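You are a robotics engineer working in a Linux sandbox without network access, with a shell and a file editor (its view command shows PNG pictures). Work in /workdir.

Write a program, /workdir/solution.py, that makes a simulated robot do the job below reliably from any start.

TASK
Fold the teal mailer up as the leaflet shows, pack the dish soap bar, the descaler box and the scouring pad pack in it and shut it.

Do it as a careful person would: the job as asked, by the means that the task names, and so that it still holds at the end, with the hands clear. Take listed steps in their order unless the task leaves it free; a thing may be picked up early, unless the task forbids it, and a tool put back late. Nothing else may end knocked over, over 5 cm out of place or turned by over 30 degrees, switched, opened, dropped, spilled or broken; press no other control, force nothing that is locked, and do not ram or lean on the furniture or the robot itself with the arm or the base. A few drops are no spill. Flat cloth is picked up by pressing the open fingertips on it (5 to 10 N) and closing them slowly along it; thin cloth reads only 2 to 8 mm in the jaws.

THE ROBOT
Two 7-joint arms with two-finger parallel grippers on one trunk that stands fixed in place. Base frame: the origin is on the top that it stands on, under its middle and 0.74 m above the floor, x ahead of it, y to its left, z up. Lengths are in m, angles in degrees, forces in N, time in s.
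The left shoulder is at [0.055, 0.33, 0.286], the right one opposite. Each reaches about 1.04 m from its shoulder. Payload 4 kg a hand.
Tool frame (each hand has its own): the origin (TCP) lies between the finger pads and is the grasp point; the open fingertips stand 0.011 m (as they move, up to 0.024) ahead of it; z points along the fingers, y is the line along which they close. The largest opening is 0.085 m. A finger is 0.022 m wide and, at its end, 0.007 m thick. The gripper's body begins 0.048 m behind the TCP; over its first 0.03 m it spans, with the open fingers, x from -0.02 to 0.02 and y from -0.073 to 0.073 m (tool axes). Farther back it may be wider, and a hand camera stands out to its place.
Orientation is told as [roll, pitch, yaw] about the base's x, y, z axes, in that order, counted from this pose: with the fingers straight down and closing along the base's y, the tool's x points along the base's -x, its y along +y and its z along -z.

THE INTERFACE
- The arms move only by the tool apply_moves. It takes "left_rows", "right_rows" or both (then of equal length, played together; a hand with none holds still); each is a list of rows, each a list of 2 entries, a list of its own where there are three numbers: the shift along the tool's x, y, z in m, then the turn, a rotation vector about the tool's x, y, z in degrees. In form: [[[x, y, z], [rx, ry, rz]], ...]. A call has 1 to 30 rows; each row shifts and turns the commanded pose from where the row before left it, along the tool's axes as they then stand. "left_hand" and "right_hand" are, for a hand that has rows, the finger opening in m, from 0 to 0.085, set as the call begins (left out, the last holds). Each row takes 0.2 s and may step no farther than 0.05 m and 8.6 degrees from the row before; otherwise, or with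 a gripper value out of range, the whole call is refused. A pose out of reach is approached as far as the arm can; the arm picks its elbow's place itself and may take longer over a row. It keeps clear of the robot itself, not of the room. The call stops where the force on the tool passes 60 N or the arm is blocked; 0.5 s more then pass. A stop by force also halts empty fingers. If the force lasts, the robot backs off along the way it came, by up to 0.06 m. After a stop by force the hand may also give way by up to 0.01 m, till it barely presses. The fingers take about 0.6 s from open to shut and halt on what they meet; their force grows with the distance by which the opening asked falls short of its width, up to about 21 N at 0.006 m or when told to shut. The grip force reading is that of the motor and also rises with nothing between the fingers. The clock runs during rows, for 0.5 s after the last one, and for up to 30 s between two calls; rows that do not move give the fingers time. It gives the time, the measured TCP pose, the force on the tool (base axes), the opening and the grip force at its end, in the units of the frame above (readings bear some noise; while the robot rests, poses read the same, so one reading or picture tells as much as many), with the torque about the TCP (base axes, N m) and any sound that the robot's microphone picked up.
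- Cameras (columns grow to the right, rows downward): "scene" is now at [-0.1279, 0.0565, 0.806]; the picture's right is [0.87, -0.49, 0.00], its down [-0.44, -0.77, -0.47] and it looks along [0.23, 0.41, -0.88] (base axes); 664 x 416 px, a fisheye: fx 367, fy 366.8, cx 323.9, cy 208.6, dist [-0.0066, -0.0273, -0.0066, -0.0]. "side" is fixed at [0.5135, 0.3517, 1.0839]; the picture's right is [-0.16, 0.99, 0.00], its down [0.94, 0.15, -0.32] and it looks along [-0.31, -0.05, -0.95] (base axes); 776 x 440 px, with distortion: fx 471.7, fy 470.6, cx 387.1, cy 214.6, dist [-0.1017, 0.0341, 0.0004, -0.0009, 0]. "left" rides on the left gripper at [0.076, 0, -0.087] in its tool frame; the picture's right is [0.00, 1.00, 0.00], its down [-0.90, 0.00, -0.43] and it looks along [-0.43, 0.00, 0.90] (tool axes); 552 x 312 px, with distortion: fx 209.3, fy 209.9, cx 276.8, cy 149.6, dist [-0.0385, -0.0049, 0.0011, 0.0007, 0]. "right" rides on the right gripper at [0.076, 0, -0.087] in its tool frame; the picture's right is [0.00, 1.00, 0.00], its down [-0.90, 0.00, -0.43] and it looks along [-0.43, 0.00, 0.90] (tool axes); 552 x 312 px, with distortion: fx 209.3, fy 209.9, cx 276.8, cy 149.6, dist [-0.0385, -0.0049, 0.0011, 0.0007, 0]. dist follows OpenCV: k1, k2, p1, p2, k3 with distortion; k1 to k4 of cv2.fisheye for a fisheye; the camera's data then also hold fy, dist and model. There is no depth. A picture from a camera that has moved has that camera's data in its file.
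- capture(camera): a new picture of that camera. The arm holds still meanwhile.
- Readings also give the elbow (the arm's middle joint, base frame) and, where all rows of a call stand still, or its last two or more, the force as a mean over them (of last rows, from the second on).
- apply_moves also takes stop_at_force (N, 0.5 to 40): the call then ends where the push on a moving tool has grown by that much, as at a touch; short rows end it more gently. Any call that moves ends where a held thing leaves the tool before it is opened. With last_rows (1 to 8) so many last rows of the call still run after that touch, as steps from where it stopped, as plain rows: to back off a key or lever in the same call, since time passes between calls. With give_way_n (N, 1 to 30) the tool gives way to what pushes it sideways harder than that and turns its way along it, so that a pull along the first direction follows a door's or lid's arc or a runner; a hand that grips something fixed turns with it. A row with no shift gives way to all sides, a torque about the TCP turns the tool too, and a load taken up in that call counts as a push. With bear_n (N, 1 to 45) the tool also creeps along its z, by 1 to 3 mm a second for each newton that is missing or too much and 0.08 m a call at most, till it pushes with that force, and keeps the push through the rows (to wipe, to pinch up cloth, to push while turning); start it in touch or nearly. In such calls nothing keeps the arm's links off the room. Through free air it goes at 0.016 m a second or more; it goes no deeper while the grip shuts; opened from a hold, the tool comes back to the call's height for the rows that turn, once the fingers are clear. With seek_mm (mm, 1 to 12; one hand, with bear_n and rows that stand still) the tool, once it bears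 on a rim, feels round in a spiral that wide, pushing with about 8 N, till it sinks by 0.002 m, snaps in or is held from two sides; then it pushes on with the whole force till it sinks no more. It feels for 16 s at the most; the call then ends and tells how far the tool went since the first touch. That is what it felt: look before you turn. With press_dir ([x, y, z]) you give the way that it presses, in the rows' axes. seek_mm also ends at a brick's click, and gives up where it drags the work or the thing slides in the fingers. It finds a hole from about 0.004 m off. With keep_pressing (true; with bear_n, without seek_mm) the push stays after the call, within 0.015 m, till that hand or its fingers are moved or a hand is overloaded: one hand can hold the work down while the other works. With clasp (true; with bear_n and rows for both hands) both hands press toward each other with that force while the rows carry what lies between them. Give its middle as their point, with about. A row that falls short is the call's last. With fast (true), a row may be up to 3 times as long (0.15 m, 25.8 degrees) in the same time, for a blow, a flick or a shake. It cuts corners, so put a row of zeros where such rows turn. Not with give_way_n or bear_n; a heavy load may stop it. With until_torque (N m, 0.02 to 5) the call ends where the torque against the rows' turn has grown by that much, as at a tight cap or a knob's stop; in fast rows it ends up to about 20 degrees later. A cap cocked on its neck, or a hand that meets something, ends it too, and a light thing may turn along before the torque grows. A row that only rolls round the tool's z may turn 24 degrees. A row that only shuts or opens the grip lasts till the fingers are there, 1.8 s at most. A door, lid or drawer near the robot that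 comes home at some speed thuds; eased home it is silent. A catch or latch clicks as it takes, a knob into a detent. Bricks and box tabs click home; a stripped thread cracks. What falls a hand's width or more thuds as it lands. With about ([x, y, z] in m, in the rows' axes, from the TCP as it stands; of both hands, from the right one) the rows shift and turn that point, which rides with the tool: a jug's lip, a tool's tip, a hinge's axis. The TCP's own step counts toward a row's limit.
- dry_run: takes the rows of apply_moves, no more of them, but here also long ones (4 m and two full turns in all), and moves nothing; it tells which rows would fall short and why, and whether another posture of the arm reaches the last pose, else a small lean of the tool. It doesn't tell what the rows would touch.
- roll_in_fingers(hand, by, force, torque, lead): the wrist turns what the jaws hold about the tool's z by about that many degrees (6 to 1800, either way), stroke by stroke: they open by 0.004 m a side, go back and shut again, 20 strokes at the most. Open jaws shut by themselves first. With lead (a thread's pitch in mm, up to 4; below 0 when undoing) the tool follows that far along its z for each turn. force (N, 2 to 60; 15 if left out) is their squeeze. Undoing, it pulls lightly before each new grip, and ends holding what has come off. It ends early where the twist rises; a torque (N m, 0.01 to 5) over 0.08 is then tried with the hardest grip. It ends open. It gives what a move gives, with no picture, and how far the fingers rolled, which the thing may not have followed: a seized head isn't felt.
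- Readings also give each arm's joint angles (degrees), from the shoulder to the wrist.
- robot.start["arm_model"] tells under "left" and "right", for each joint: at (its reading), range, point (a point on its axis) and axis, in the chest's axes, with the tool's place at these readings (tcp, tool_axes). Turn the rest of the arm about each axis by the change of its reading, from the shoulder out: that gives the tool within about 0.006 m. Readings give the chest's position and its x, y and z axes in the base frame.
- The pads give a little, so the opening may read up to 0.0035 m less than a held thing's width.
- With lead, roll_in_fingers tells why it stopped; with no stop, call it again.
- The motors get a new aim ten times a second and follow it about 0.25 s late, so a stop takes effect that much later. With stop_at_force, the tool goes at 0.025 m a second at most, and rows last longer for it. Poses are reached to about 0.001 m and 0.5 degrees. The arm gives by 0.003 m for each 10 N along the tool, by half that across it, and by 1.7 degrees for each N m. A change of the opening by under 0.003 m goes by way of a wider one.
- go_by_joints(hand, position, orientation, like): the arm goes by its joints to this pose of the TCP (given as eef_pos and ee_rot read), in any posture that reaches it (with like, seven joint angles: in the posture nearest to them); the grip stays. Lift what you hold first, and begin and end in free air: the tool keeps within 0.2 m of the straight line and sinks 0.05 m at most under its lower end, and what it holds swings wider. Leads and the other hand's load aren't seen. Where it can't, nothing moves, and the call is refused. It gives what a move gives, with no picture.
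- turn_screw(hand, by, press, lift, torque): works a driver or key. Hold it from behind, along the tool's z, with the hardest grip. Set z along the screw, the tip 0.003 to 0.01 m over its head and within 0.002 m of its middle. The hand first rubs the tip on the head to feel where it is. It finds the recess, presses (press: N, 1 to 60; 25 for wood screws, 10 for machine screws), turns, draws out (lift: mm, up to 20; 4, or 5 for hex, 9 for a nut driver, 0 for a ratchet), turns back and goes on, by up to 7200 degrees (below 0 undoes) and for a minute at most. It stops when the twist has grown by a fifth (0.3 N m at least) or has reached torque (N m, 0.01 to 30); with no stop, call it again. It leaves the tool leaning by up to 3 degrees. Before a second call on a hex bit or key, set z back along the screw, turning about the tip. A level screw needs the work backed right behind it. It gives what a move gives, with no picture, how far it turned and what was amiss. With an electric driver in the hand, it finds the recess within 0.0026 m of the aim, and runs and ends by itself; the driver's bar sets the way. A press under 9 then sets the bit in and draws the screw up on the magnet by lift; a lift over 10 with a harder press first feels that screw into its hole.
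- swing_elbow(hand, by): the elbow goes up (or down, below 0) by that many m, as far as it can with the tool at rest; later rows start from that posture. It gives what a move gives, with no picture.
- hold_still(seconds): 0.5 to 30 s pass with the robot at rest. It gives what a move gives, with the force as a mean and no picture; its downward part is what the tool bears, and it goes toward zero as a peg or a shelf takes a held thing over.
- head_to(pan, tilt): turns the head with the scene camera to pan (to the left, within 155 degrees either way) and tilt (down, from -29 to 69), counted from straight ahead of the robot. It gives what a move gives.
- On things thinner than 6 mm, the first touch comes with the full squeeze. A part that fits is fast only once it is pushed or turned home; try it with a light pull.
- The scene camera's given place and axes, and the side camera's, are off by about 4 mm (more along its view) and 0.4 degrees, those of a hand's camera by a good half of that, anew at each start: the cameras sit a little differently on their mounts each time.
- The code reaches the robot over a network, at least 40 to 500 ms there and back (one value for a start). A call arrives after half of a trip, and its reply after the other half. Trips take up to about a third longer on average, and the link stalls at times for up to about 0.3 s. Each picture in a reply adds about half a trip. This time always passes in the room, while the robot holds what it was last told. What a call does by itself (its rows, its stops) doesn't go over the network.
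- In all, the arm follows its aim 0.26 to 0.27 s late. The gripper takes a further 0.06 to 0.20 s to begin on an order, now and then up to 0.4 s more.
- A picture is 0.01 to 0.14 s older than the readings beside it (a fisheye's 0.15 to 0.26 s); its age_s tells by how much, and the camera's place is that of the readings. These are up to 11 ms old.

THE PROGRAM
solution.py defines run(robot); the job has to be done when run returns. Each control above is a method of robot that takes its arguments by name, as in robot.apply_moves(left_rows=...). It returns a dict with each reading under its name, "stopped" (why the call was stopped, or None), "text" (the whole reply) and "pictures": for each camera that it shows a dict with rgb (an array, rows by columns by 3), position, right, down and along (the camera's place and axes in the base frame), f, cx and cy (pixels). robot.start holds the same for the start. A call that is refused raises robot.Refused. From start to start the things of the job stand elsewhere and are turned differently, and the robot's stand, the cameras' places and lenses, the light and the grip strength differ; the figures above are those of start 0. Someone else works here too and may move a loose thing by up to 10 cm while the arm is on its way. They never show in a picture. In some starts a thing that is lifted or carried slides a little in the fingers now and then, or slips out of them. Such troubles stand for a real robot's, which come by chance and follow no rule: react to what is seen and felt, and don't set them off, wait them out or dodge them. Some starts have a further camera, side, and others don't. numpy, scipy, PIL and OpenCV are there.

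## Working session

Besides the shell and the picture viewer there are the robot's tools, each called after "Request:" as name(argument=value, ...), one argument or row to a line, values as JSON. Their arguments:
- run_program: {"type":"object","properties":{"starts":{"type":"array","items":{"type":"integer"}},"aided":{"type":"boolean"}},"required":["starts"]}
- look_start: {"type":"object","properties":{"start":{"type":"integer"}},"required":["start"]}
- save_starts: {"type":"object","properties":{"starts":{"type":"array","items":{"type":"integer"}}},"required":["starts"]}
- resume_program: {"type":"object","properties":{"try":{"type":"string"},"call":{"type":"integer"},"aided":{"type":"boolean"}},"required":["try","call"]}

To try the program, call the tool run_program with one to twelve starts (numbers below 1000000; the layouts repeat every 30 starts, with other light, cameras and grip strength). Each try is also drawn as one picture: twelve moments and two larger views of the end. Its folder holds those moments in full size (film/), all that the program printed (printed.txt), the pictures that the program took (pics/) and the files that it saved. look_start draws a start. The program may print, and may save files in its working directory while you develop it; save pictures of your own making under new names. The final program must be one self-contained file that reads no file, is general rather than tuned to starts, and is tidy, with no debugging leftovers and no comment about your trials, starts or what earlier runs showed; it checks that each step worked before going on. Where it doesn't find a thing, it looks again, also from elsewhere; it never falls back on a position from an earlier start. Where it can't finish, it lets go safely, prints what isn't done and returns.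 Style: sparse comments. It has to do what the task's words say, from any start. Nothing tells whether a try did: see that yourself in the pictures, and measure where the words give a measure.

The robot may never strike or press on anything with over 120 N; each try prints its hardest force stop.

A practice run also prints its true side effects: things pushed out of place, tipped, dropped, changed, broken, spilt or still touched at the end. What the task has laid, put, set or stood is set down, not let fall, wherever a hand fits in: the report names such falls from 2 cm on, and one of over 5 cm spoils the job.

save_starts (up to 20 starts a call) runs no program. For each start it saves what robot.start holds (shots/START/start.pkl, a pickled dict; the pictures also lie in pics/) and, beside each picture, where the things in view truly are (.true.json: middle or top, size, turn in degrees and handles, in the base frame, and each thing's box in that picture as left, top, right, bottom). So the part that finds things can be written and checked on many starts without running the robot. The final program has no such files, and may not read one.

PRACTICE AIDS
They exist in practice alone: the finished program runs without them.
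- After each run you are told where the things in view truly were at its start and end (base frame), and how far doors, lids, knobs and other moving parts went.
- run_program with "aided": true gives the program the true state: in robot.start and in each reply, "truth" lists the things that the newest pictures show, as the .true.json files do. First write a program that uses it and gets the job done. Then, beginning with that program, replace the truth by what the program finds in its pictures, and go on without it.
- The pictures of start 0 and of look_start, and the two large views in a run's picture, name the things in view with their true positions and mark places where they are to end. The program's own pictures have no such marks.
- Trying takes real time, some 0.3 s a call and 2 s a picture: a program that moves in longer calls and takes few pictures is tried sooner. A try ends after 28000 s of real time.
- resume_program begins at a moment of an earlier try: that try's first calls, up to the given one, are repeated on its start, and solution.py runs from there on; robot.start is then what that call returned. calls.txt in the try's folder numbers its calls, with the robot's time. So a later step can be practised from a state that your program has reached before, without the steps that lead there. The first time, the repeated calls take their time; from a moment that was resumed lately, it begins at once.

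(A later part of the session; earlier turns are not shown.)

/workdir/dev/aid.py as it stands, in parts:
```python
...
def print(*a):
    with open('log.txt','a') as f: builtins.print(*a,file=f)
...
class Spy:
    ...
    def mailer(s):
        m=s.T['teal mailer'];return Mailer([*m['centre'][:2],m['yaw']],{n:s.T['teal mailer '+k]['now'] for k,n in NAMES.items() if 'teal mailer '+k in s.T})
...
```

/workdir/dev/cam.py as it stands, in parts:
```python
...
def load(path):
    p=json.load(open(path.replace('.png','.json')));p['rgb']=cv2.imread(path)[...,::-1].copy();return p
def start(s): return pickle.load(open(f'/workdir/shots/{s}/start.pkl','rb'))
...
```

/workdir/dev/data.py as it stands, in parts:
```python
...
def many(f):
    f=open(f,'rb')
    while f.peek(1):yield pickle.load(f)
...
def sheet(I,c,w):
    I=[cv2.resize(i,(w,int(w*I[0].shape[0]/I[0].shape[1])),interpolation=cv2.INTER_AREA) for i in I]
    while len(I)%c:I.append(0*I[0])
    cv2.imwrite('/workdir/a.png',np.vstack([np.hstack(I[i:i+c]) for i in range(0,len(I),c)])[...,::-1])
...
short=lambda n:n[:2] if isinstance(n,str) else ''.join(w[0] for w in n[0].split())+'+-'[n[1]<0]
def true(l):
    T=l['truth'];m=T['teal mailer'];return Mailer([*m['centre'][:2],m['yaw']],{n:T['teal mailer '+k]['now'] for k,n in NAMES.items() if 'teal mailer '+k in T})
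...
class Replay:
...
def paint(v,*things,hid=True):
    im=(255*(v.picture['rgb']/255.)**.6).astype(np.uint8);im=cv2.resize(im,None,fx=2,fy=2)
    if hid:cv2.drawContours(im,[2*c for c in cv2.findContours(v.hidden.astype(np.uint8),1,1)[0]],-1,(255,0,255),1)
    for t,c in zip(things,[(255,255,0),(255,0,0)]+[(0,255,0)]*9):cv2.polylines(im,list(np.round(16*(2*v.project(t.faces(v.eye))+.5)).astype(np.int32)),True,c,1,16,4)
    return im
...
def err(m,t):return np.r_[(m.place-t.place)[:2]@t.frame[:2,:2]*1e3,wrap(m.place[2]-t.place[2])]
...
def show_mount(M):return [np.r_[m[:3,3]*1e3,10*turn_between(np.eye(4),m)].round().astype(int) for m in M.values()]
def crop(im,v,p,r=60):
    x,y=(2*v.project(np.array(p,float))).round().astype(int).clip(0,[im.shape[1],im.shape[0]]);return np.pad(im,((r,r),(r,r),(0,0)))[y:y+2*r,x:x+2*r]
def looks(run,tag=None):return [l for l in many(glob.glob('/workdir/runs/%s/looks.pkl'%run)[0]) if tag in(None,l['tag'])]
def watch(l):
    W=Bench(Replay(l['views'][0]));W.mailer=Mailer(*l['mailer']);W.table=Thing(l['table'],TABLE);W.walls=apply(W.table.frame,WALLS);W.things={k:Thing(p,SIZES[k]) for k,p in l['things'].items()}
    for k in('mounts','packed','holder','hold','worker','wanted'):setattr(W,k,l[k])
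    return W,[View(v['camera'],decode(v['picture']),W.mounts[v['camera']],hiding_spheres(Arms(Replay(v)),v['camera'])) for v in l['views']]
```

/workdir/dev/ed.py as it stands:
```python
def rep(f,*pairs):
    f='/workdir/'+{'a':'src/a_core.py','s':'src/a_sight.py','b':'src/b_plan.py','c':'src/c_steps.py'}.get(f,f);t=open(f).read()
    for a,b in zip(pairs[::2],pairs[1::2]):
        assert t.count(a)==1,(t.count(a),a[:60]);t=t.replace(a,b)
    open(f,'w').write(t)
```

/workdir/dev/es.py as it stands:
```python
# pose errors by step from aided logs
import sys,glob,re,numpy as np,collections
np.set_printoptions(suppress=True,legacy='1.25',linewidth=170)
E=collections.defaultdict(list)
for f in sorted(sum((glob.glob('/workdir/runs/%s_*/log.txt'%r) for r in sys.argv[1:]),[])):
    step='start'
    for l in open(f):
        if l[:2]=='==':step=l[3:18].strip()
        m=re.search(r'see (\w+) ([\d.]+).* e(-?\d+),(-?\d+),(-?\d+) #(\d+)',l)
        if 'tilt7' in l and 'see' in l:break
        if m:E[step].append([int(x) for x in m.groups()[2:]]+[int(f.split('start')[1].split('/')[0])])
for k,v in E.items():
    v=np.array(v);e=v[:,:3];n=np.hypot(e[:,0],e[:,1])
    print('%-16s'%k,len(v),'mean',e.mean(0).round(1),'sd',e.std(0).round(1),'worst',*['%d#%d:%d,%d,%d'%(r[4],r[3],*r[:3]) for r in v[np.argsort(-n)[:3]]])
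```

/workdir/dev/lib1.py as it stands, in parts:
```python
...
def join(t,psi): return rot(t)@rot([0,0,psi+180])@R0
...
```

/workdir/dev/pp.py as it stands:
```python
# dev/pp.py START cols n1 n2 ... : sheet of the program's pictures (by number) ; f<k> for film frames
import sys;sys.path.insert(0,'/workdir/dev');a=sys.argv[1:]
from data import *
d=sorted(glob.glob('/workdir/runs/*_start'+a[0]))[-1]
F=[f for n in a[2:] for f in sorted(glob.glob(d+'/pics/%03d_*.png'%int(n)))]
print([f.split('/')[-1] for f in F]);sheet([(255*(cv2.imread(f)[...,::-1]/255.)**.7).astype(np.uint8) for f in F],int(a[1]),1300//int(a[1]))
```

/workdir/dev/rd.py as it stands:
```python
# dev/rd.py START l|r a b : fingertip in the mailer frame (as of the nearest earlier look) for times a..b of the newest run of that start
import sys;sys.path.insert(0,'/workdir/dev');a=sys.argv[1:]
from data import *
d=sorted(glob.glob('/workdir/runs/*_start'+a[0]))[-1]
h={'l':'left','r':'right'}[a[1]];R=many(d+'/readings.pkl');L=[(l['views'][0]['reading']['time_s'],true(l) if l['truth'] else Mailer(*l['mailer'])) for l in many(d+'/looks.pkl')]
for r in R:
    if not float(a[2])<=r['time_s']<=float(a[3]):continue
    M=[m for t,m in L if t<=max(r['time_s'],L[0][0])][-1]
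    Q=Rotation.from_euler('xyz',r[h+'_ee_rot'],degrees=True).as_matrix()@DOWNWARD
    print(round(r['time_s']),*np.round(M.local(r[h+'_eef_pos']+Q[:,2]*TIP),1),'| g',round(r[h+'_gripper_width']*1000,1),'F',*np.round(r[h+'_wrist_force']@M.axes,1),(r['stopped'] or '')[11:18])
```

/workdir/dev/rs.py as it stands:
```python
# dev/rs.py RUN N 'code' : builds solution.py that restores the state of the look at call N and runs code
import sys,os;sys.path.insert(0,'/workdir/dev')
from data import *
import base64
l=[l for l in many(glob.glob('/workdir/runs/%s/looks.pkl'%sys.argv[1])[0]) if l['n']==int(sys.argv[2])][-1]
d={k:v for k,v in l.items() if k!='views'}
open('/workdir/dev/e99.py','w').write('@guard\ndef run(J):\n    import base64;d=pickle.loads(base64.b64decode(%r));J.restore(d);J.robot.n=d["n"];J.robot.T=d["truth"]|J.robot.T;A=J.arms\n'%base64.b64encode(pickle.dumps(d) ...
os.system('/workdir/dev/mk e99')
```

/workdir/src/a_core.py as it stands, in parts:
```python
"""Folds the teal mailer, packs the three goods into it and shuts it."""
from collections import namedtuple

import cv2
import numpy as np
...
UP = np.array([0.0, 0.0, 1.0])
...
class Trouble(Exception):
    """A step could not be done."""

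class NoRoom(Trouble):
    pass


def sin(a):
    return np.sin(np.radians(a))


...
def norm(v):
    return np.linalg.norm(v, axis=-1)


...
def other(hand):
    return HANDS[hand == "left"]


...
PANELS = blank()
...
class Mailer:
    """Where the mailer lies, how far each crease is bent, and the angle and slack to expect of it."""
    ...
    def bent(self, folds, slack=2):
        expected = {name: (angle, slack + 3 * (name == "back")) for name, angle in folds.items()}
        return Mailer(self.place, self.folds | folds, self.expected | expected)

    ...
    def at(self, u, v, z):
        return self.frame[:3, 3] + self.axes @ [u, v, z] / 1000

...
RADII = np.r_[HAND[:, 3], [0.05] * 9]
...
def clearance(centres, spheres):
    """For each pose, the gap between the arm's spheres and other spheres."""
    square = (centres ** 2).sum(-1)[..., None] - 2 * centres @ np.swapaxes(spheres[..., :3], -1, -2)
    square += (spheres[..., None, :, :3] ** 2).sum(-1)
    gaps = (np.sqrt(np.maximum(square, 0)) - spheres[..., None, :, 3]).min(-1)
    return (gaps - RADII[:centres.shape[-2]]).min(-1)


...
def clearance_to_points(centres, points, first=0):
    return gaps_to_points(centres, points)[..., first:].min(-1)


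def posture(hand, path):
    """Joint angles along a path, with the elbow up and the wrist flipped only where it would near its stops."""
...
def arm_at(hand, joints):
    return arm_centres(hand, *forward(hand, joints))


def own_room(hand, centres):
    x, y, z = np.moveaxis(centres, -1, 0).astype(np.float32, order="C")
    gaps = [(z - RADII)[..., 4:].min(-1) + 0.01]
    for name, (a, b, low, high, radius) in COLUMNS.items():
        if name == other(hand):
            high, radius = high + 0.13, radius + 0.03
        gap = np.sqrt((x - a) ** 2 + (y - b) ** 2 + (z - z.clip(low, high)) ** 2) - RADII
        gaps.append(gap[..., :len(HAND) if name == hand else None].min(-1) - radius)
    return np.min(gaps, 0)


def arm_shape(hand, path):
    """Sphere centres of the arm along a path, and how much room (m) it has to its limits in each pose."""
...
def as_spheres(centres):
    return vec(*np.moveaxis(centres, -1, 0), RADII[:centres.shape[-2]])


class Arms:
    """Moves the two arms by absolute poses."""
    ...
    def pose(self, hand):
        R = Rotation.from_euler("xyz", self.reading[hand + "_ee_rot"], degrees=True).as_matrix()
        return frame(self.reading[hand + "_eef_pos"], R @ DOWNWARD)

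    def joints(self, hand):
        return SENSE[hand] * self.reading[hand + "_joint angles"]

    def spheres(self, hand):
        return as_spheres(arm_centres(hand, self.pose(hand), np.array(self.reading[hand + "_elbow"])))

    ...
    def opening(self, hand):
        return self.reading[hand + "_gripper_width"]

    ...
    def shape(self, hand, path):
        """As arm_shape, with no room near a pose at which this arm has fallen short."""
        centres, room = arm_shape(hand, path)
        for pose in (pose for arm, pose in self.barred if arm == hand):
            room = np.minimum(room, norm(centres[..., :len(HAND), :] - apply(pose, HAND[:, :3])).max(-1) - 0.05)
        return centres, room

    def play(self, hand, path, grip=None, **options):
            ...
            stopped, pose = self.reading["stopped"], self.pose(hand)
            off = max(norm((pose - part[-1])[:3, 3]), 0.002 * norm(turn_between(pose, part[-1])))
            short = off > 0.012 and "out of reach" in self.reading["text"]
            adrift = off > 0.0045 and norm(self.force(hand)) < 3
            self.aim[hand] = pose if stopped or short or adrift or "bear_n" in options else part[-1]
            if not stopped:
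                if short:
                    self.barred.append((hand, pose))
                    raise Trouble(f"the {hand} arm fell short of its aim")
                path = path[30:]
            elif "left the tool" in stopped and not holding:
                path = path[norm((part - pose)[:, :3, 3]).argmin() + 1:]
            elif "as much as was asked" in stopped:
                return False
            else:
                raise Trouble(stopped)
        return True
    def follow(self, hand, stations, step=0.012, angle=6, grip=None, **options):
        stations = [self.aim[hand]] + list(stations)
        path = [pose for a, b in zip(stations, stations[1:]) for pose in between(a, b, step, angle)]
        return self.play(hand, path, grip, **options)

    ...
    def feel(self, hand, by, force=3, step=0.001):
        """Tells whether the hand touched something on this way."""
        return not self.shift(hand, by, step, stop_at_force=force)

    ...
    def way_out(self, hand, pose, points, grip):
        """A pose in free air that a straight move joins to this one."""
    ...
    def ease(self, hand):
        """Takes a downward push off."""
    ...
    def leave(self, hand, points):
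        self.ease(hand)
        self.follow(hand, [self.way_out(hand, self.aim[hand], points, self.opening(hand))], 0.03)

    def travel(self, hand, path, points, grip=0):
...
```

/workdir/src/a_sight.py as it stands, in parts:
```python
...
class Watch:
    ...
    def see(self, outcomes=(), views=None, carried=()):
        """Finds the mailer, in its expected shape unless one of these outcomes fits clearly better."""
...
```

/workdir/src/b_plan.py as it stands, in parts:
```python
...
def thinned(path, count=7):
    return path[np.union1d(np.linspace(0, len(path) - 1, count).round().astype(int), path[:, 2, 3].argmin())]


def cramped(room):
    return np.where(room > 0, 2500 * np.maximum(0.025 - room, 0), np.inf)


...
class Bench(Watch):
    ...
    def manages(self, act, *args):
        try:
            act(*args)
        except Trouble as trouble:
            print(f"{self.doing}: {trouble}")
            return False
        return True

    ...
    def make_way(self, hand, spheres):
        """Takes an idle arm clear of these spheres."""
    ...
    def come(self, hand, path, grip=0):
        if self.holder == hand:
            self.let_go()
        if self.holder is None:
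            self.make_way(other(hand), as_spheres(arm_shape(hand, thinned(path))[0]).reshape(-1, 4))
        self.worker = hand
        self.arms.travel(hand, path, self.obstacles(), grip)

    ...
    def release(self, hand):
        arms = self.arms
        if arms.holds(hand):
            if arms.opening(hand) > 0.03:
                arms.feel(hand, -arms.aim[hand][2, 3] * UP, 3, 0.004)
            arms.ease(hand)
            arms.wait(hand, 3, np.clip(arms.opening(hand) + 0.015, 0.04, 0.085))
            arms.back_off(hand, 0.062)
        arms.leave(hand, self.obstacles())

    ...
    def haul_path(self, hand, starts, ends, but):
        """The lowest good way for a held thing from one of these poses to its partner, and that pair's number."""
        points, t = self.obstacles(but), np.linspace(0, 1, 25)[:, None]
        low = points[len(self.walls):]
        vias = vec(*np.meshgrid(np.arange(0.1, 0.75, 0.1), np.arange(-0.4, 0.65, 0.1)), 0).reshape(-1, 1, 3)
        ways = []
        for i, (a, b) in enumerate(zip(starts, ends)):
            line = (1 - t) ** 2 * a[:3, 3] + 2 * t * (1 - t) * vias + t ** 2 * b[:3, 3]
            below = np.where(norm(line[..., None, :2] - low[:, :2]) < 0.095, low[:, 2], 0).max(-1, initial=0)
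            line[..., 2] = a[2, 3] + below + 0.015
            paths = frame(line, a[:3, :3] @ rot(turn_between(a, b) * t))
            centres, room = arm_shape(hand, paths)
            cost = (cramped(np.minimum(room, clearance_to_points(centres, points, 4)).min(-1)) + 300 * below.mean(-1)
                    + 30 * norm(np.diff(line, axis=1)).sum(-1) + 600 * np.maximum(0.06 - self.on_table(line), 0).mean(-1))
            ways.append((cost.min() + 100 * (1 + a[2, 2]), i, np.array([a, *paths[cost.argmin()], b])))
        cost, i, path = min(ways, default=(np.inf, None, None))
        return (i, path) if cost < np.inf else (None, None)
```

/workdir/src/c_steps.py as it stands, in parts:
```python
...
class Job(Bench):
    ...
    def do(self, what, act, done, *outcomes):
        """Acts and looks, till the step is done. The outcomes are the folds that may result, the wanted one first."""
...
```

```bash
cd /workdir
N=7 dev/cf 92 97 102 105 107 108 113 114 117 118 98 106 | grep -v '^DONE\|REFUSED'; python3 dev/es.py 073 | cut -c1-150
```

```text
## 92
      1    >> stopped in row 7 (left hand): the held thing left the tool; the commanded pose is now the measured one
      2    >> stopped in row 5 (left hand): the held thing left the tool; the commanded pose is now the measured one
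      2    >> stopped in row 6 (left hand): the held thing left the tool; the commanded pose is now the measured one
      1    >> stopped in row 5 (left hand): the held thing left the tool; the commanded pose is now the measured one
      1    >> stopped in row 4 (left hand): the held thing left the tool; the commanded pose is now the measured one
      1    >> stopped in row 1 (right hand): the held thing left the tool; the commanded pose is now the measured one
      1 DONE 1321.0
## 97
      5    >> stopped in row 5 (left hand): the held thing left the tool; the commanded pose is now the measured one
      1    >> stopped in row 4 (left hand): the held thing left the tool; the commanded pose is now the measured one
      1    >> stopped in row 3 (left hand): the held thing left the tool; the commanded pose is now the measured one
      1    >> stopped in row 10 (right hand): the held thing left the tool; the commanded pose is now the measured one
      1 packing the dish soap bar: stopped in row 10 (right hand): the held thing left the tool; the commanded pose is now the measured one
      1    >> stopped in row 1 (right hand): the held thing left the tool; the commanded pose is now the measured one
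      1 DONE 1392.4
## 102
      1    >> stopped in row 1 (right hand): the held thing left the tool; the commanded pose is now the measured one
      1 DONE 1313.8
## 105
      1    >> stopped in row 15 (left hand): the held thing left the tool; the commanded pose is now the measured one
      1 packing the descaler box: stopped in row 15 (left hand): the held thing left the tool; the commanded pose is now the measured one
      1    >> right hand out of reach, approached as far as the arm can: row 6 (row 6: joint 6 at its end (1 is at the shoulder); short by 0.003 m and 0.0 deg
      1    >> stopped in row 1 (right hand): the held thing left the tool; the commanded pose is now the measured one
      1 DONE 1624.4
## 107
      1 packing the descaler box: the right arm fell short of its aim
      1    >> right hand out of reach, approached as far as the arm can: row 4 (row 4: joint 4 at its end (1 is at the shoulder); short by 0.005 m and 0.0 deg
      1 packing the descaler box: the right arm fell short of its aim
      1    >> heard: thud
      1 packing the descaler box: the right fingers shut on something
      1    >> stopped in row 1 (left hand): the held thing left the tool; the commanded pose is now the measured one
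      1 DONE 1274.5
## 108
      1    >> stopped in row 8 (left hand): the held thing left the tool; the commanded pose is now the measured one
      1    >> stopped in row 3 (left hand): the held thing left the tool; the commanded pose is now the measured one
      1 DONE 1379.9
## 113
      1    >> stopped in row 1 (right hand): the held thing left the tool; the commanded pose is now the measured one
      1 DONE 1326.7
## 114
      1 raising the front wall: the right arm fell short of its aim
      1    >> right hand out of reach, approached as far as the arm can: row 1 (row 1: the arm would meet the robot's body; short by 0.023 m and 0.0 degrees)
      1 raising the front wall: the right arm fell short of its aim
      1 raising the front wall: it failed again and again
      1    >> right hand out of reach, approached as far as the arm can: row 1 (row 1: the arm would meet the robot's body; short by 0.022 m and 0.0 degrees)
      1 raising the front wall: the right arm fell short of its aim
      1 NOT DONE
NOT DONE
## 117
      1    >> stopped in row 14 (right hand): the held thing left the tool; the commanded pose is now the measured one
      1 packing the descaler box: stopped in row 14 (right hand): the held thing left the tool; the commanded pose is now the measured one
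      1    >> stopped in row 1 (right hand): the held thing left the tool; the commanded pose is now the measured one
      1 DONE 1767.3
## 118
      2    >> stopped in row 1 (right hand): the held thing left the tool; the commanded pose is now the measured one
      1 DONE 1388.6
## 98
      1    >> stopped in row 1 (right hand): the held thing left the tool; the commanded pose is now the measured one
      1 DONE 1402.6
## 106
      1    >> stopped in row 1 (right hand): the held thing left the tool; the commanded pose is now the measured one
      1 DONE 1424.1
start            48 mean [ 1.7 -1.9  0.1] sd [3.7 4.  0.3] worst 92#21:-10,-11,1 92#58:-10,-11,1 102#19:5,-9,1
raising the fro  88 mean [ 0.3 -0.7  0.1] sd [1.2 0.9 0.3] worst 102#99:3,-3,0 102#90:3,-2,0 102#109:2,-2,0
raising the bac  57 mean [0.  0.2 0.1] sd [1.2 1.5 0.4] worst 102#207:-2,5,0 118#190:-1,4,1 118#146:2,-3,1
folding the ear  96 mean [-0.3  0.5 -0. ] sd [1.4 1.1 0.4] worst 106#478:5,1,0 102#422:-3,4,0 102#275:-2,4,0
rolling a side   63 mean [-0.4  0.4 -0. ] sd [1.2 1.  0.5] worst 102#448:-3,3,0 102#484:-3,2,1 97#286:0,3,-1
locking a side   79 mean [-0.4  0.3 -0.1] sd [1.6 1.5 0.8] worst 92#351:-1,5,1 117#335:-5,0,0 113#471:2,-4,-3
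creasing the tu  24 mean [-0.2  1.8 -0.2] sd [1.5 2.1 0.6] worst 98#609:-1,6,0 106#606:0,6,0 98#592:-1,5,0
folding a wing   74 mean [-1.1  1.1 -0.1] sd [1.3 1.8 0.5] worst 98#658:-1,7,1 105#547:-5,-3,0 98#645:-2,5,0
packing the dis  25 mean [-1.4  2.2 -0.4] sd [2.  1.7 0.6] worst 102#649:-1,6,-1 102#690:-2,5,0 98#741:-2,5,0
packing the des  26 mean [-0.8  2.  -0.2] sd [2.6 1.1 0.6] worst 102#714:3,5,1 102#728:4,4,0 117#754:-4,2,-1
packing the sco  23 mean [-0.   2.5  0.1] sd [1.8 1.6 0.6] worst 113#738:1,6,0 102#764:2,5,0 118#773:-5,-1,-1
shutting the li  32 mean [-0.6  1.  -0.1] sd [1.7 2.7 0.7] worst 102#774:0,7,-1 97#831:-5,3,-1 118#780:-5,-1,-1
clearing the bl  1 mean [ 1. -1.  0.] sd [0. 0. 0.] worst 106#84:1,-1,0
```

```bash
cd /workdir; export OMP_NUM_THREADS=1 OPENBLAS_NUM_THREADS=1; sed -i 's/|click/|click\\|>>.*left the tool\\|REFUSED/; s/; tail -n1 .*; done/; done/' dev/cf; awk '/== packing the desc/,/== packing the sco/' runs/073_start107/log.txt | cut -c1-175; python3 dev/rd.py 107 r 1130 1185 | head -30;  awk '/== raising the fr/,0' runs/073_start114/log.txt | head -12 | cut -c1-175
```

```text
== packing the descaler box
set_up r 316 -203 -79 [11] 0.02 None 2.6 s
held -1.0 [-0.8 -0.   8.6]
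  see slr 0.03 e3,1,0 #687 t1114 L-0.4,0.4,0.2 R0.1,-0.0,-0.8 M313,-203,-79 
   >> right hand out of reach, approached as far as the arm can: row 11 (row 11: joint 4 at its end (1 is at the shoulder); short by 0.005 m and 0.0 degrees
packing the descaler box: the right arm fell short of its aim
   >> right hand out of reach, approached as far as the arm can: row 4 (row 4: joint 4 at its end (1 is at the shoulder); short by 0.005 m and 0.0 degrees)
packing the descaler box: the right arm fell short of its aim
   >> heard: thud
packing the descaler box: the right fingers shut on something
  see slr 0.04 e3,3,0 #704 t1138 L0.0,0.2,-0.4 R0.1,0.1,-0.0 M313,-203,-79 
== packing the scouring pad pack
1130 2.6 11.9 204.7 | g 0.0 F 0.2 -0.4 -0.2 
1132 30.7 -22.1 164.3 | g 0.0 F -0.3 -0.1 -0.3 
1135 32.2 -25.0 198.3 | g 0.0 F 0.6 0.4 -0.3 
1138 2.5 31.2 290.0 | g 0.0 F -0.6 -0.5 0.7 
1138 2.5 31.1 289.8 | g 0.0 F -0.8 -0.8 -0.3 
1143 2.5 31.1 289.8 | g 0.0 F 0.6 0.3 0.0 
1147 53.0 27.6 380.1 | g 0.0 F 0.6 -0.1 -0.6 
1148 52.9 27.7 379.8 | g 0.0 F -0.3 0.2 -0.5 
1149 52.9 27.7 379.9 | g 0.0 F 0.7 -0.8 0.3 
1152 52.9 27.7 379.8 | g 0.0 F 0.6 -0.8 0.4 
1153 52.9 27.7 379.9 | g 0.0 F 0.0 0.1 -0.2 
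1155 52.9 27.7 379.8 | g 0.0 F 0.9 0.7 0.2 
1156 52.9 27.7 379.9 | g 0.0 F 0.7 0.3 0.5 
1158 52.9 27.7 379.9 | g 0.0 F 0.5 0.2 -0.1 
1160 52.9 27.7 379.9 | g 0.0 F 0.3 -0.5 0.0 
1161 52.9 27.7 379.9 | g 0.0 F 0.3 0.1 1.3 
1167 52.9 27.7 379.9 | g 0.0 F -0.5 0.3 0.5 
1169 52.9 27.7 379.9 | g 0.0 F 0.2 -0.1 -0.3 
1172 52.9 27.7 379.9 | g 0.0 F -0.3 0.3 0.2 
1173 52.9 27.7 379.9 | g 0.0 F -1.0 0.3 -0.7 
1175 52.9 27.7 379.9 | g 0.0 F -0.1 -0.5 0.6 row 5 (
1176 52.9 27.7 379.9 | g 0.0 F -0.5 -0.4 0.6 
1178 52.9 27.7 379.8 | g 0.0 F -0.6 0.1 0.4 
1179 52.9 27.7 379.9 | g 0.0 F 0.6 0.6 -0.8 
1180 52.9 27.7 379.9 | g 0.0 F 1.3 0.8 0.4 
1183 52.8 27.7 379.9 | g 0.0 F -0.2 0.2 -0.4 
1185 52.9 27.7 379.9 | g 0.0 F -0.2 1.1 0.3 
== raising the front wall
  see slr 0.02 e-0,0,0 #65 t106 L-0.5,0.0,0.1 R0.1,-0.1,-0.1 M206,-150,108 
  see slr 0.02 e-1,-1,0 #75 t122 L-0.0,-0.2,0.2 R0.4,0.1,-0.1 M266,-150,109 
drag [  0.332  -0.15  108.18 ] [  0.267  -0.15  109.419]
  see slr 0.02 e-1,-1,0 #81 t128 L-0.1,0.2,0.1 R0.3,-0.1,0.1 M266,-150,109 
  see slr 0.02 e-2,-1,-0 #92 t143 L-0.1,0.1,0.2 R0.0,-0.1,0.1 M303,-150,110 
drag [  0.317  -0.15  109.419] [  0.305  -0.151 109.71 ]
set_up l 305 -151 110 [3] 0.024 (array([70., 43., 26.]), array([0.22, 0.22]), -1) 98.9 s
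   REFUSED go_by_joints it found no way there; nothing moved [ 65.  15.  -5. 121.  10. 112.  -1.]
   REFUSED go_by_joints it found no way there; nothing moved [ 65.  15.  -5. 121.  10. 112.  -1.]
   REFUSED go_by_joints it found no way there; nothing moved [ 65.  15.  -5. 121.  10. 112.  -1.]
   >> right hand out of reach, approached as far as the arm can: row 4 (row 4: the arm would meet the robot's body; short by 0.01 m and 4.0 degrees)
```

```bash
cd /workdir; export OMP_NUM_THREADS=1 OPENBLAS_NUM_THREADS=1; cat > dev/jt.py <<'E'
# dev/jt.py START l|r t0 t1 : joints
import sys;sys.path.insert(0,'/workdir/dev');a=sys.argv[1:]
from data import *
d=sorted(glob.glob('/workdir/runs/*_start'+a[0]))[-1];h={'l':'left','r':'right'}[a[1]];old=None
for r in many(d+'/readings.pkl'):
    if float(a[2])<=r['time_s']<=float(a[3]):
        A=Arms(Replay(dict(reading=r)));s='%s q%s own%.0f oth%.0f model%.0f g%.0f %s'%((A.pose(h)[:3,3]*1e3).round().astype(int),A.joints(h).round().astype(int),1e3*own_room(h,A.spheres(h)[:,:3]),1e3*clearance(A.spheres(h)[:,:3],A.spheres(other(h))),1e3*arm_shape(h,A.pose(h)[None])[1][0],1e3*A.opening(h),'SHORT'*('out of reach' in r['text']))
        if s!=old:print(round(r['time_s']),s)
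        old=s
E
python3 dev/jt.py 107 r 1100 1130; python3 dev/jt.py 114 r 135 165; python3 -c "
import pickle;s=pickle.load(open('runs/073_start107/start.pkl','rb'));m=s['arm_model']['right'];print([j['range'] for j in (m['joints'] if 'joints' in m else m)])"
```

```text
1100 [164 193 104] q[-73  49   2  70   7  72  33] own24 oth56 model24 g66 
1102 [154 185  55] q[-74  52   2  75   8  64  33] own23 oth73 model23 g66 
1104 [148 180  27] q[-74  54   1  78   9  60  32] own24 oth83 model24 g66 
1105 [148 180  27] q[-74  54   1  78   9  60  32] own24 oth83 model24 g45 
1106 [149 179  39] q[-74  53   1  77   9  62  32] own24 oth78 model24 g45 
1113 [ 302 -155  200] q[ -22    1   24  130  -16   40 -123] own142 oth127 model72 g45 
1114 [ 316 -203  158] q[ -14    4   18  138  -14   26 -146] own109 oth179 model26 g45 
1116 [ 316 -205  112] q[ -22   12   11  144  -32   14 -130] own108 oth189 model-1 g45 
1120 [ 318 -204   75] q[ 20  57  86 145 -86  66 -66] own110 oth198 model-15 g45 SHORT
1121 [ 320 -205   64] q[ 19  61  86 145 -89  70 -64] own112 oth202 model-17 g45 SHORT
1123 [ 319 -205  170] q[ 32  51 107 135 -64  74 -84] own112 oth177 model28 g45 
1123 [ 319 -205  169] q[ 32  50 107 135 -64  74 -84] own112 oth177 model28 g45 
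1126 [ 319 -205  169] q[ 32  50 107 135 -64  74 -84] own112 oth177 model28 g60 
1128 [ 320 -204  228] q[ 37  48 117 128 -55  81 -92] own116 oth170 model22 g60 
1129 [ 320 -204  228] q[ 37  48 117 128 -55  81 -92] own116 oth169 model22 g60 
1130 [ 320 -204  228] q[ 37  48 117 128 -55  81 -92] own116 oth169 model22 g0 
136 [ 350 -250  404] q[-27  -2 -11  91   0  91   0] own177 oth61 model47 g0 
137 [ 350 -250  404] q[-27  -2 -11  91   0  91   0] own177 oth60 model47 g0 
140 [ 350 -250  404] q[-27  -2 -11  91   0  91   0] own177 oth78 model47 g0 
142 [ 350 -250  404] q[-27  -2 -11  91   0  91   0] own177 oth110 model47 g0 
147 [ 199 -239  330] q[-40   6   3 106  -6 102   1] own107 oth64 model27 g0 
148 [ 148 -271  331] q[-52  10   5 113  -8 107   2] own51 oth98 model16 g0 
151 [ 131 -293  342] q[-22  21  53 117  -9 113  19] own39 oth121 model10 g0 SHORT
152 [ 131 -294  342] q[-22  21  53 117  -9 113  19] own38 oth121 model10 g0 SHORT
153 [ 131 -294  342] q[-22  21  53 117  -9 113  19] own38 oth121 model10 g0 
157 [ 131 -294  342] q[-22  21  53 117  -9 113  19] own38 oth152 model10 g0 
158 [ 131 -294  342] q[-22  21  53 117  -9 113  19] own38 oth151 model10 g0 
159 [ 131 -294  342] q[-22  21  53 117  -9 113  19] own38 oth151 model10 g0 SHORTTraceback (most recent call last):
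  File "<string>", line 2, in <module>
    import pickle;s=pickle.load(open('runs/073_start107/start.pkl','rb'));m=s['arm_model']['right'];print([j['range'] for j in (m['joints'] if 'joints' in m else m)])
                                                                                                           ~^^^^^^^^^
TypeError: string indices must be integers, not 'str'
```

```bash
cd /workdir; export OMP_NUM_THREADS=1 OPENBLAS_NUM_THREADS=1; cat > /tmp/e.py <<'E'
import sys;sys.path.insert(0,'/workdir/dev')
from ed import rep
rep('a','''class NoRoom(Trouble):
    pass
''','''class NoRoom(Trouble):
    """Something has to be moved first."""


class FellShort(Trouble):
    """An arm did not reach its aim."""
''','raise Trouble(f"the {hand} arm fell short','raise FellShort(f"the {hand} arm fell short',
'from collections import namedtuple\n','from collections import namedtuple\nfrom contextlib import suppress\n',
'''        self.ease(hand)
        self.follow(hand, [self.way_out(hand, self.aim[hand], points, self.opening(hand))], 0.03)
''','''        with suppress(FellShort):
            self.ease(hand)
            self.follow(hand, [self.way_out(hand, self.aim[hand], points, self.opening(hand))], 0.03)
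''',
'''    gaps = [(z - RADII)[..., 4:].min(-1) + 0.01]
''','''    upper_arm = norm(centres[..., [0, 0, 6, 7, 7], :] - centres[..., [-1, -2, -2, -1, -3], :]).min(-1)
    gaps = [(z - RADII)[..., 4:].min(-1) + 0.01, upper_arm - 0.12]
''')
rep('b','''                arms.feel(hand, -arms.aim[hand][2, 3] * UP, 3, 0.004)
''','''                self.manages(arms.feel, hand, -arms.aim[hand][2, 3] * UP, 3, 0.004)
''',
'''            self.make_way(other(hand), as_spheres(arm_shape(hand, thinned(path))[0]).reshape(-1, 4))
''','''            on_the_way = arm_at(hand, np.linspace(self.arms.joints(hand), posture(hand, path)[0], 4)[1:3])
            self.make_way(other(hand), as_spheres(np.vstack([on_the_way, arm_shape(hand, thinned(path))[0]])).reshape(-1, 4))
''',
'''            centres, room = arm_shape(hand, paths)
            cost = (cramped(np.minimum(room, clearance_to_points(centres, points, 4)).min(-1))''','''            centres, room = arm_shape(hand, paths)
            room = np.minimum(room, self.arms.shape(hand, b[None])[1])
            cost = (cramped(np.minimum(room, clearance_to_points(centres, points, 4)).min(-1))''')
E
python3 /tmp/e.py; python3 dev/jt.py 114 r 145 152
cat > /tmp/t.py <<'E'
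import sys;sys.path.insert(0,'/workdir/dev')
from data import *
I=[]
for run,n in(('073_start102',774),('073_start98',658)):
  for l in many('/workdir/runs/%s/looks.pkl'%run):
    if l['n']==n:
        W,V=watch(l);W.see(l['outcomes'],V);t=true(l);print(err(W.mailer,t).round(1),' '.join('%s %.0f/%.0f'%(short(k),W.mailer.folds[k],t.folds[k]) for k in PANELS if abs(W.mailer.folds[k]-t.folds[k])>1.5),*show_mount(W.mounts))
        I+=[crop(paint(v,W.mailer,t,hid=False),v,t.at(0,30,60),150 if v.camera=='scene' else 240) for v in V]
sheet(I,3,500)
E
python3 /tmp/t.py
```

```text
145 [ 350 -250  404] q[-27  -2 -11  91   0  91   0] own177 oth110 model47 g0 
147 [ 199 -239  330] q[-40   6   3 106  -6 102   1] own75 oth64 model27 g0 
148 [ 148 -271  331] q[-52  10   5 113  -8 107   2] own27 oth98 model16 g0 
151 [ 131 -293  342] q[-22  21  53 117  -9 113  19] own-11 oth121 model5 g0 SHORT
[ 0.   7.2 -0.5] ba 88/83 li -58/-55 be+ 88/90 t+ 82/85 i+ 97/94 be- 88/90 t- 82/84 [ 0  4 -3  0  1  3] [-2  3  0  1  5  0] [ 1  2 -3 -2  4  3]
[-0.9  7.   0.6] ba 86/82 li -57/-54 be+ 88/90 t+ 82/80 i+ 97/99 be- 88/90 s- 92/90 t- 82/80 i- 97/100 [ 3 -5 -1  1  1 -3] [ 0  1  2 -2  2 -3] [ 0  1  0 -2  2  0]
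```

View /workdir/a.png

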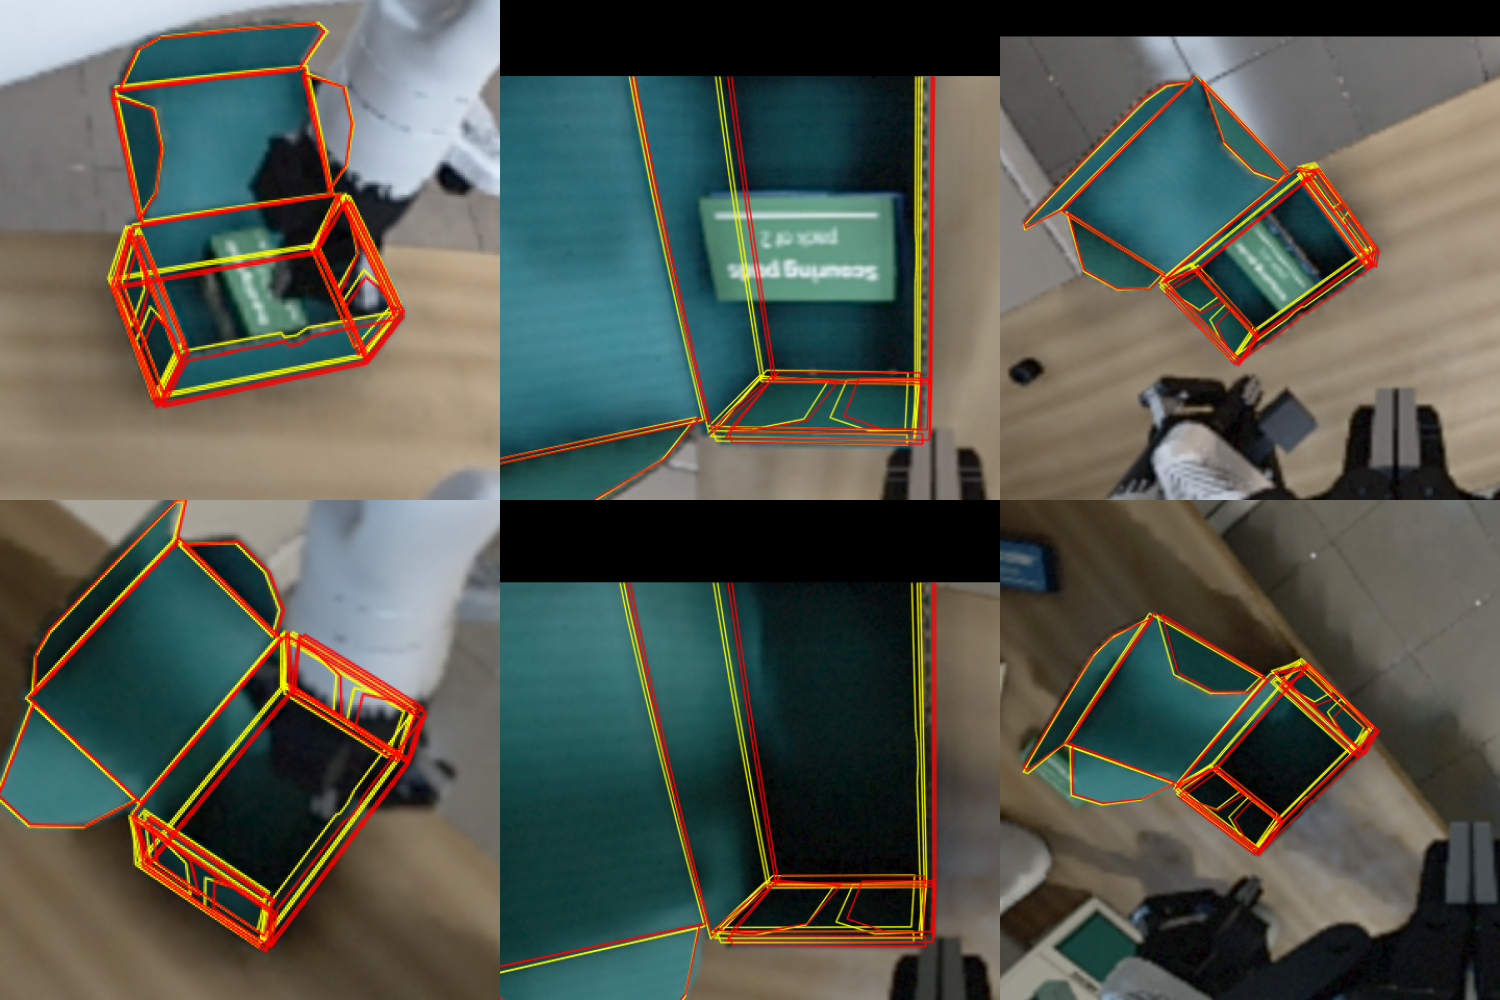

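```bash
cd /workdir; export OMP_NUM_THREADS=1 OPENBLAS_NUM_THREADS=1; cat > /tmp/e.py <<'E'
import sys;sys.path.insert(0,'/workdir/dev')
from ed import rep
rep('a','''        expected = {name: (angle, slack + 3 * (name == "back")) for name, angle in folds.items()}
        return Mailer(self.place, self.folds | folds, self.expected | expected)
''','''        return Mailer(self.place, self.folds | folds, self.expected | {name: (folds[name], slack) for name in folds})
''')
rep('c','bent({"back": 90})','bent({"back": 88}, 5)','bent({"back": 86})','bent({"back": 86}, 5)',
'''        for s in sorted((1, -1), key=self.awkwardness):
''','''        self.mailer = self.mailer.bent({"back": 80}, 5)
        for s in sorted((1, -1), key=self.awkwardness):
''',
'''        for s in (1, -1):
            self.do("folding a wing in"''','''        self.mailer = self.mailer.bent({"back": 83.5}, 0)
        for s in (1, -1):
            self.do("folding a wing in"''',
'''*({"lid": lid, "tuck": tuck} for lid, tuck in ((92, 87), (62, 106), (46, 62), (22, 74), (-55, 71))))''',
'''*({"back": 86 + lid / 20, "lid": lid, "tuck": tuck} for lid, tuck in ((92, 87), (62, 106), (46, 62), (22, 74), (-55, 71))))''')
E
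python3 /tmp/e.py; dev/mk e30; timeout 550 dev/fk "24,4" "17,9" 2>&1 | tail -8 | cut -c1-200
```

```text
24 |rafr d d L31 |raba c R18 <108> <115> |foea c R24 |rosi c L26 |losi c L36 |foea c R24 |rosi R41 |losi c R37 |crtu c R83 |fowi c R31 |fowi L91 |padi <rake l> <aside di -1 53 107> |pade L78 |pasc R85
4 |rafr d d d R31 |raba c R14 <188> <1000> |foea c R24 |rosi c c R38 |losi c L82 |foea c R24 |rosi c R41 |losi c R22 |crtu R84 |fowi c R39 |fowi L17 |padi L82 |pade L82 |pasc R66 |shli R18 <DONE 0.0>
88.4 s
17 |rafr d R22 |raba c R18 <95> <93> |foea c L24 |rosi c L32 |losi c L27 |foea c R24 |rosi c c R27 |losi c R27 |crtu c R92 |fowi c R38 |fowi c L89 |padi L82 |pade R45 |pasc L93 |shli c R25 <DONE 0.0>
9 |rafr d d R30 |raba c R18 <108> <126> |foea c R24 |rosi c R34 |losi c L45 |foea R24 |rosi R41 |losi c R24 |crtu R107 |fowi c L64 |fowi c R26 |padi L83 |pade L99 |pasc L115 |shli c R44 <DONE 0.0>
92.8 s
```

Request:
run_program(
  starts=[114,120,121,123,124,125,129,131,133,139,140,141],
  aided=true,
)

```text
start 114: the program ran to its end; ended at 1035 s after 655 calls; force stops 0; side effects: none; picture: runs/074_start114/film.png
truly, at the start (base frame, m): teal mailer middle [0.206, -0.15, 0.002], turned 108.0 degrees; dish soap bar middle [0.008, 0.476, 0.009], turned 107.0 degrees; teal mailer inside top [0.202, -0.151, 0.003], turned 108.0 degrees; descaler box middle [0.205, 0.62, 0.008], turned -66.0 degrees; scouring pad pack middle [0.096, 0.174, 0.008], turned 172.0 degrees; teal mailer right front ear middle [0.254, -0.015, 0.002], turned to -0.0 degrees (shut 90.0, open 0.0); teal mailer front wall middle [0.29, -0.122, 0.002], turned to -0.0 degrees (shut 90.0, open 0.0); teal mailer right outer wall middle [0.165, -0.026, 0.002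], turned to -0.0 degrees (shut 90.0, open 0.0); teal mailer right wall top middle [0.153, 0.012, 0.002], turned to 0.0 degrees (shut 90.0, open 0.0); teal mailer right inner wall middle [0.14, 0.049, 0.002], turned to 0.0 degrees (shut 90.0, open 0.0); union nut middle [0.31, 0.32, 0.013], turned 92.0 degrees; teal mailer left front ear middle [0.325, -0.23, 0.002], turned to -0.0 degrees (shut 90.0, open 0.0); teal mailer right back ear middle [0.087, -0.07, 0.002], turned to 0.0 degrees (shut 90.0, open 0.0); teal mailer back wall middle [0.121, -0.178, 0.002], turned to -0.0 degrees (shut 90.0, open 0.0); teal mailer left outer wall middle [0.247, -0.273, 0.002], turned to -0.0 degrees (shut 90.0, open 0.0)
truly, at the end (base frame, m): teal mailer middle [0.289, -0.03, 0.002], turned -95.0 degrees; dish soap bar middle [0.038, 0.387, 0.009], turned 106.0 degrees; teal mailer inside top [0.293, -0.03, 0.003], turned -95.0 degrees; descaler box middle [0.205, 0.62, 0.008], turned -66.0 degrees; scouring pad pack middle [0.096, 0.174, 0.008], turned 172.0 degrees; teal mailer tuck flap middle [0.432, -0.043, 0.155], turned to 71.7 degrees (shut 90.0, open 0.0); teal mailer left lid wing middle [0.387, 0.043, 0.122], turned to 92.1 degrees (shut 90.0, open 0.0); teal mailer right lid wing middle [0.373, -0.118, 0.121], turned to 94.7 degrees (shut 90.0, open 0.0); teal mailer left wall top middle [0.296, 0.06, 0.074], turned to 91.3 degrees (shut 90.0, open 0.0); teal mailer lid middle [0.393, -0.039, 0.098], turned to -55.6 degrees (shut 90.0, open 0.0); teal mailer left outer wall middle [0.297, 0.063, 0.038], turned to 89.6 degrees (shut 90.0, open 0.0); teal mailer left back ear middle [0.329, 0.057, 0.039], turned to 89.4 degrees (shut 90.0, open 0.0); teal mailer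 left inner wall middle [0.296, 0.056, 0.038], turned to 88.2 degrees (shut 90.0, open 0.0); teal mailer left front ear middle [0.267, 0.062, 0.037], turned to 89.5 degrees (shut 90.0, open 0.0); union nut middle [0.31, 0.32, 0.013], turned 92.0 degrees; teal mailer right wall top middle [0.281, -0.12, 0.075], turned to 85.3 degrees (shut 90.0, open 0.0)
truly, parts that move: teal mailer right front ear turns from 90 (shut) to 0 (open) degrees: -0 at the start, -30.1 to 151.9 on the way, 89.5 at the end; teal mailer front wall turns from 90 (shut) to 0 (open) degrees: -0 at the start, -0 to 148 on the way, 89.9 at the end; teal mailer right outer wall turns from 90 (shut) to 0 (open) degrees: -0 at the start, -0 to 90.3 on the way, 89.6 at the end; teal mailer right wall top turns from 90 (shut) to 0 (open) degrees: 0 at the start, 0 to 87.2 on the way, 85.3 at the end; teal mailer right inner wall turns from 90 (shut) to 0 (open) degrees: 0 at the start, 0 to 120.4 on the way, 94.1 at the end; teal mailer left front ear turns from 90 (shut) to 0 (open) degrees: -0 at the start, -30.1 to 156.3 on the way, 89.5 at the end; teal mailer right back ear turns from 90 (shut) to 0 (open) degrees: 0 at the start, -20.9 to 148.2 on the way, 89.4 at the end; teal mailer back wall turns from 90 (shut) to 0 (open) degrees: -0 at the start, -0.1 to 146 on the way, 83.8 at the end

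start 120: the program ran to its end; ended at 1638 s after 861 calls; force stops 0; side effects: none; picture: runs/074_start120/film.png
truly, at the start (base frame, m): teal mailer middle [0.239, 0.064, 0.002], turned 125.0 degrees; dish soap bar middle [0.245, 0.519, 0.009], turned 129.0 degrees; teal mailer inside top [0.236, 0.062, 0.003], turned 125.0 degrees; descaler box middle [0.227, 0.669, 0.008], turned -24.0 degrees; scouring pad pack middle [0.09, 0.58, 0.008], turned -140.0 degrees; teal mailer left front ear middle [0.375, 0.02, 0.002], turned to -0.0 degrees (shut 90.0, open 0.0); teal mailer front wall middle [0.312, 0.114, 0.002], turned to -0.0 degrees (shut 90.0, open 0.0); teal mailer left outer wall middle [0.313, -0.043, 0.002], turned to -0.0 degrees (shut 90.0, open 0.0); teal mailer left wall top middle [0.335, -0.076, 0.002], turned to 0.0 degrees (shut 90.0, open 0.0); teal mailer left inner wall middle [0.358, -0.108, 0.002], turned to 0.0 degrees (shut 90.0, open 0.0); teal mailer right front ear middle [0.247, 0.207, 0.002], turned to -0.0 degrees (shut 90.0, open 0.0); union nut middle [0.31, 0.42, 0.013], turned 92.0 degrees; teal mailer left back ear middle [0.231, -0.079, 0.002], turned to 0.0 degrees (shut 90.0, open 0.0); teal mailer back wall middle [0.166, 0.013, 0.002], turned to -0.0 degrees (shut 90.0, open 0.0); teal mailer right outer wall middle [0.165, 0.171, 0.002], turned to -0.0 degrees (shut 90.0, open 0.0); teal mailer right wall top middle [0.143, 0.204, 0.002], turned to 0.0 degrees (shut 90.0, open 0.0)
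truly, at the end (base frame, m): teal mailer middle [0.196, -0.042, 0.002], turned -94.0 degrees; dish soap bar middle [0.202, -0.043, 0.012], turned -4.0 degrees; teal mailer inside top [0.2, -0.042, 0.003], turned -94.0 degrees; descaler box middle [0.199, -0.043, 0.028], turned 176.0 degrees; scouring pad pack middle [0.201, -0.043, 0.044], turned 176.0 degrees; teal mailer right wall top middle [0.19, -0.132, 0.075], turned to 86.3 degrees (shut 90.0, open 0.0); teal mailer lid middle [0.196, -0.042, 0.072], turned to 91.8 degrees (shut 90.0, open 0.0); teal mailer back wall middle [0.248, -0.045, 0.038], turned to 90.8 degrees (shut 90.0, open 0.0); teal mailer right lid wing middle [0.193, -0.122, 0.045], turned to 94.9 degrees (shut 90.0, open 0.0); teal mailer right back ear middle [0.218, -0.134, 0.036], turned to 89.5 degrees (shut 90.0, open 0.0); teal mailer right inner wall middle [0.19, -0.128, 0.039], turned to 93.1 degrees (shut 90.0, open 0.0); teal mailer right outer wall middle [0.19, -0.135, 0.038], turned to 89.6 degrees (shut 90.0, open 0.0); teal mailer left wall top middle [0.202, 0.048, 0.074], turned to 92.5 degrees (shut 90.0, open 0.0); teal mailer right front ear middle [0.16, -0.13, 0.037], turned to 89.5 degrees (shut 90.0, open 0.0); teal mailer left lid wing middle [0.204, 0.04, 0.045], turned to 89.2 degrees (shut 90.0, open 0.0); teal mailer left back ear middle [0.23, 0.046, 0.036], turned to 89.5 degrees (shut 90.0, open 0.0)
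truly, parts that move: teal mailer left front ear turns from 90 (shut) to 0 (open) degrees: -0 at the start, -36.3 to 156.6 on the way, 89.5 at the end; teal mailer front wall turns from 90 (shut) to 0 (open) degrees: -0 at the start, -0 to 149.5 on the way, 89.6 at the end; teal mailer left outer wall turns from 90 (shut) to 0 (open) degrees: -0 at the start, -4.9 to 90.3 on the way, 89.6 at the end; teal mailer left wall top turns from 90 (shut) to 0 (open) degrees: 0 at the start, 0 to 98 on the way, 92.5 at the end; teal mailer left inner wall turns from 90 (shut) to 0 (open) degrees: 0 at the start, 0 to 100.1 on the way, 86.8 at the end; teal mailer right front ear turns from 90 (shut) to 0 (open) degrees: -0 at the start, -36.3 to 153.9 on the way, 89.5 at the end; teal mailer left back ear turns from 90 (shut) to 0 (open) degrees: 0 at the start, -21.4 to 158.6 on the way, 89.5 at the end; teal mailer back wall turns from 90 (shut) to 0 (open) degrees: -0 at the start, -0 to 146.1 on the way, 90.8 at the end

start 121: the program ran to its end; ended at 1776 s after 887 calls; force stops 0; side effects: none; picture: runs/074_start121/film.png
truly, at the start (base frame, m): teal mailer middle [0.279, -0.274, 0.002], turned 102.0 degrees; dish soap bar middle [0.232, 0.183, 0.009], turned -85.0 degrees; teal mailer inside top [0.275, -0.274, 0.003], turned 102.0 degrees; descaler box middle [0.013, 0.23, 0.008], turned 3.0 degrees; scouring pad pack middle [0.205, 0.041, 0.008], turned 57.0 degrees; union nut middle [0.36, 0.07, 0.013], turned 92.0 degrees; teal mailer left front ear middle [0.388, -0.366, 0.002], turned to -0.0 degrees (shut 90.0, open 0.0); teal mailer left inner wall middle [0.323, -0.478, 0.002], turned to 0.0 degrees (shut 90.0,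 open 0.0); teal mailer left wall top middle [0.314, -0.44, 0.002], turned to 0.0 degrees (shut 90.0, open 0.0); teal mailer left outer wall middle [0.306, -0.401, 0.002], turned to -0.0 degrees (shut 90.0, open 0.0); teal mailer front wall middle [0.365, -0.255, 0.002], turned to -0.0 degrees (shut 90.0, open 0.0); teal mailer right front ear middle [0.34, -0.144, 0.002], turned to -0.0 degrees (shut 90.0, open 0.0); teal mailer right inner wall middle [0.234, -0.069, 0.002], turned to 0.0 degrees (shut 90.0, open 0.0); teal mailer right wall top middle [0.243, -0.107, 0.002], turned to 0.0 degrees (shut 90.0, open 0.0); teal mailer right outer wall middle [0.251, -0.146, 0.002], turned to -0.0 degrees (shut 90.0, open 0.0); teal mailer left back ear middle [0.217, -0.403, 0.002], turned to 0.0 degrees (shut 90.0, open 0.0)
truly, at the end (base frame, m): teal mailer middle [0.356, -0.349, 0.002], turned 32.0 degrees; dish soap bar middle [0.351, -0.346, 0.012], turned -58.0 degrees; teal mailer inside top [0.354, -0.345, 0.003], turned 32.0 degrees; descaler box middle [0.351, -0.35, 0.028], turned -58.0 degrees; scouring pad pack middle [0.355, -0.344, 0.044], turned -58.0 degrees; teal mailer left wall top middle [0.279, -0.396, 0.075], turned to 80.8 degrees (shut 90.0, open 0.0); teal mailer lid middle [0.356, -0.348, 0.074], turned to 89.6 degrees (shut 90.0, open 0.0); teal mailer left front ear middle [0.296, -0.423, 0.038], turned to 89.5 degrees (shut 90.0, open 0.0); teal mailer left lid wing middle [0.286, -0.39, 0.047], turned to 92.0 degrees (shut 90.0, open 0.0); teal mailer tuck flap middle [0.382, -0.391, 0.04], turned to 89.8 degrees (shut 90.0, open 0.0); teal mailer front wall middle [0.385, -0.396, 0.038], turned to 85.4 degrees (shut 90.0, open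 0.0); teal mailer left inner wall middle [0.282, -0.394, 0.04], turned to 98.6 degrees (shut 90.0, open 0.0); teal mailer left outer wall middle [0.276, -0.398, 0.038], turned to 89.7 degrees (shut 90.0, open 0.0); teal mailer left back ear middle [0.264, -0.372, 0.036], turned to 89.5 degrees (shut 90.0, open 0.0); teal mailer right wall top middle [0.432, -0.301, 0.075], turned to 79.4 degrees (shut 90.0, open 0.0); teal mailer back wall middle [0.329, -0.305, 0.038], turned to 91.0 degrees (shut 90.0, open 0.0)
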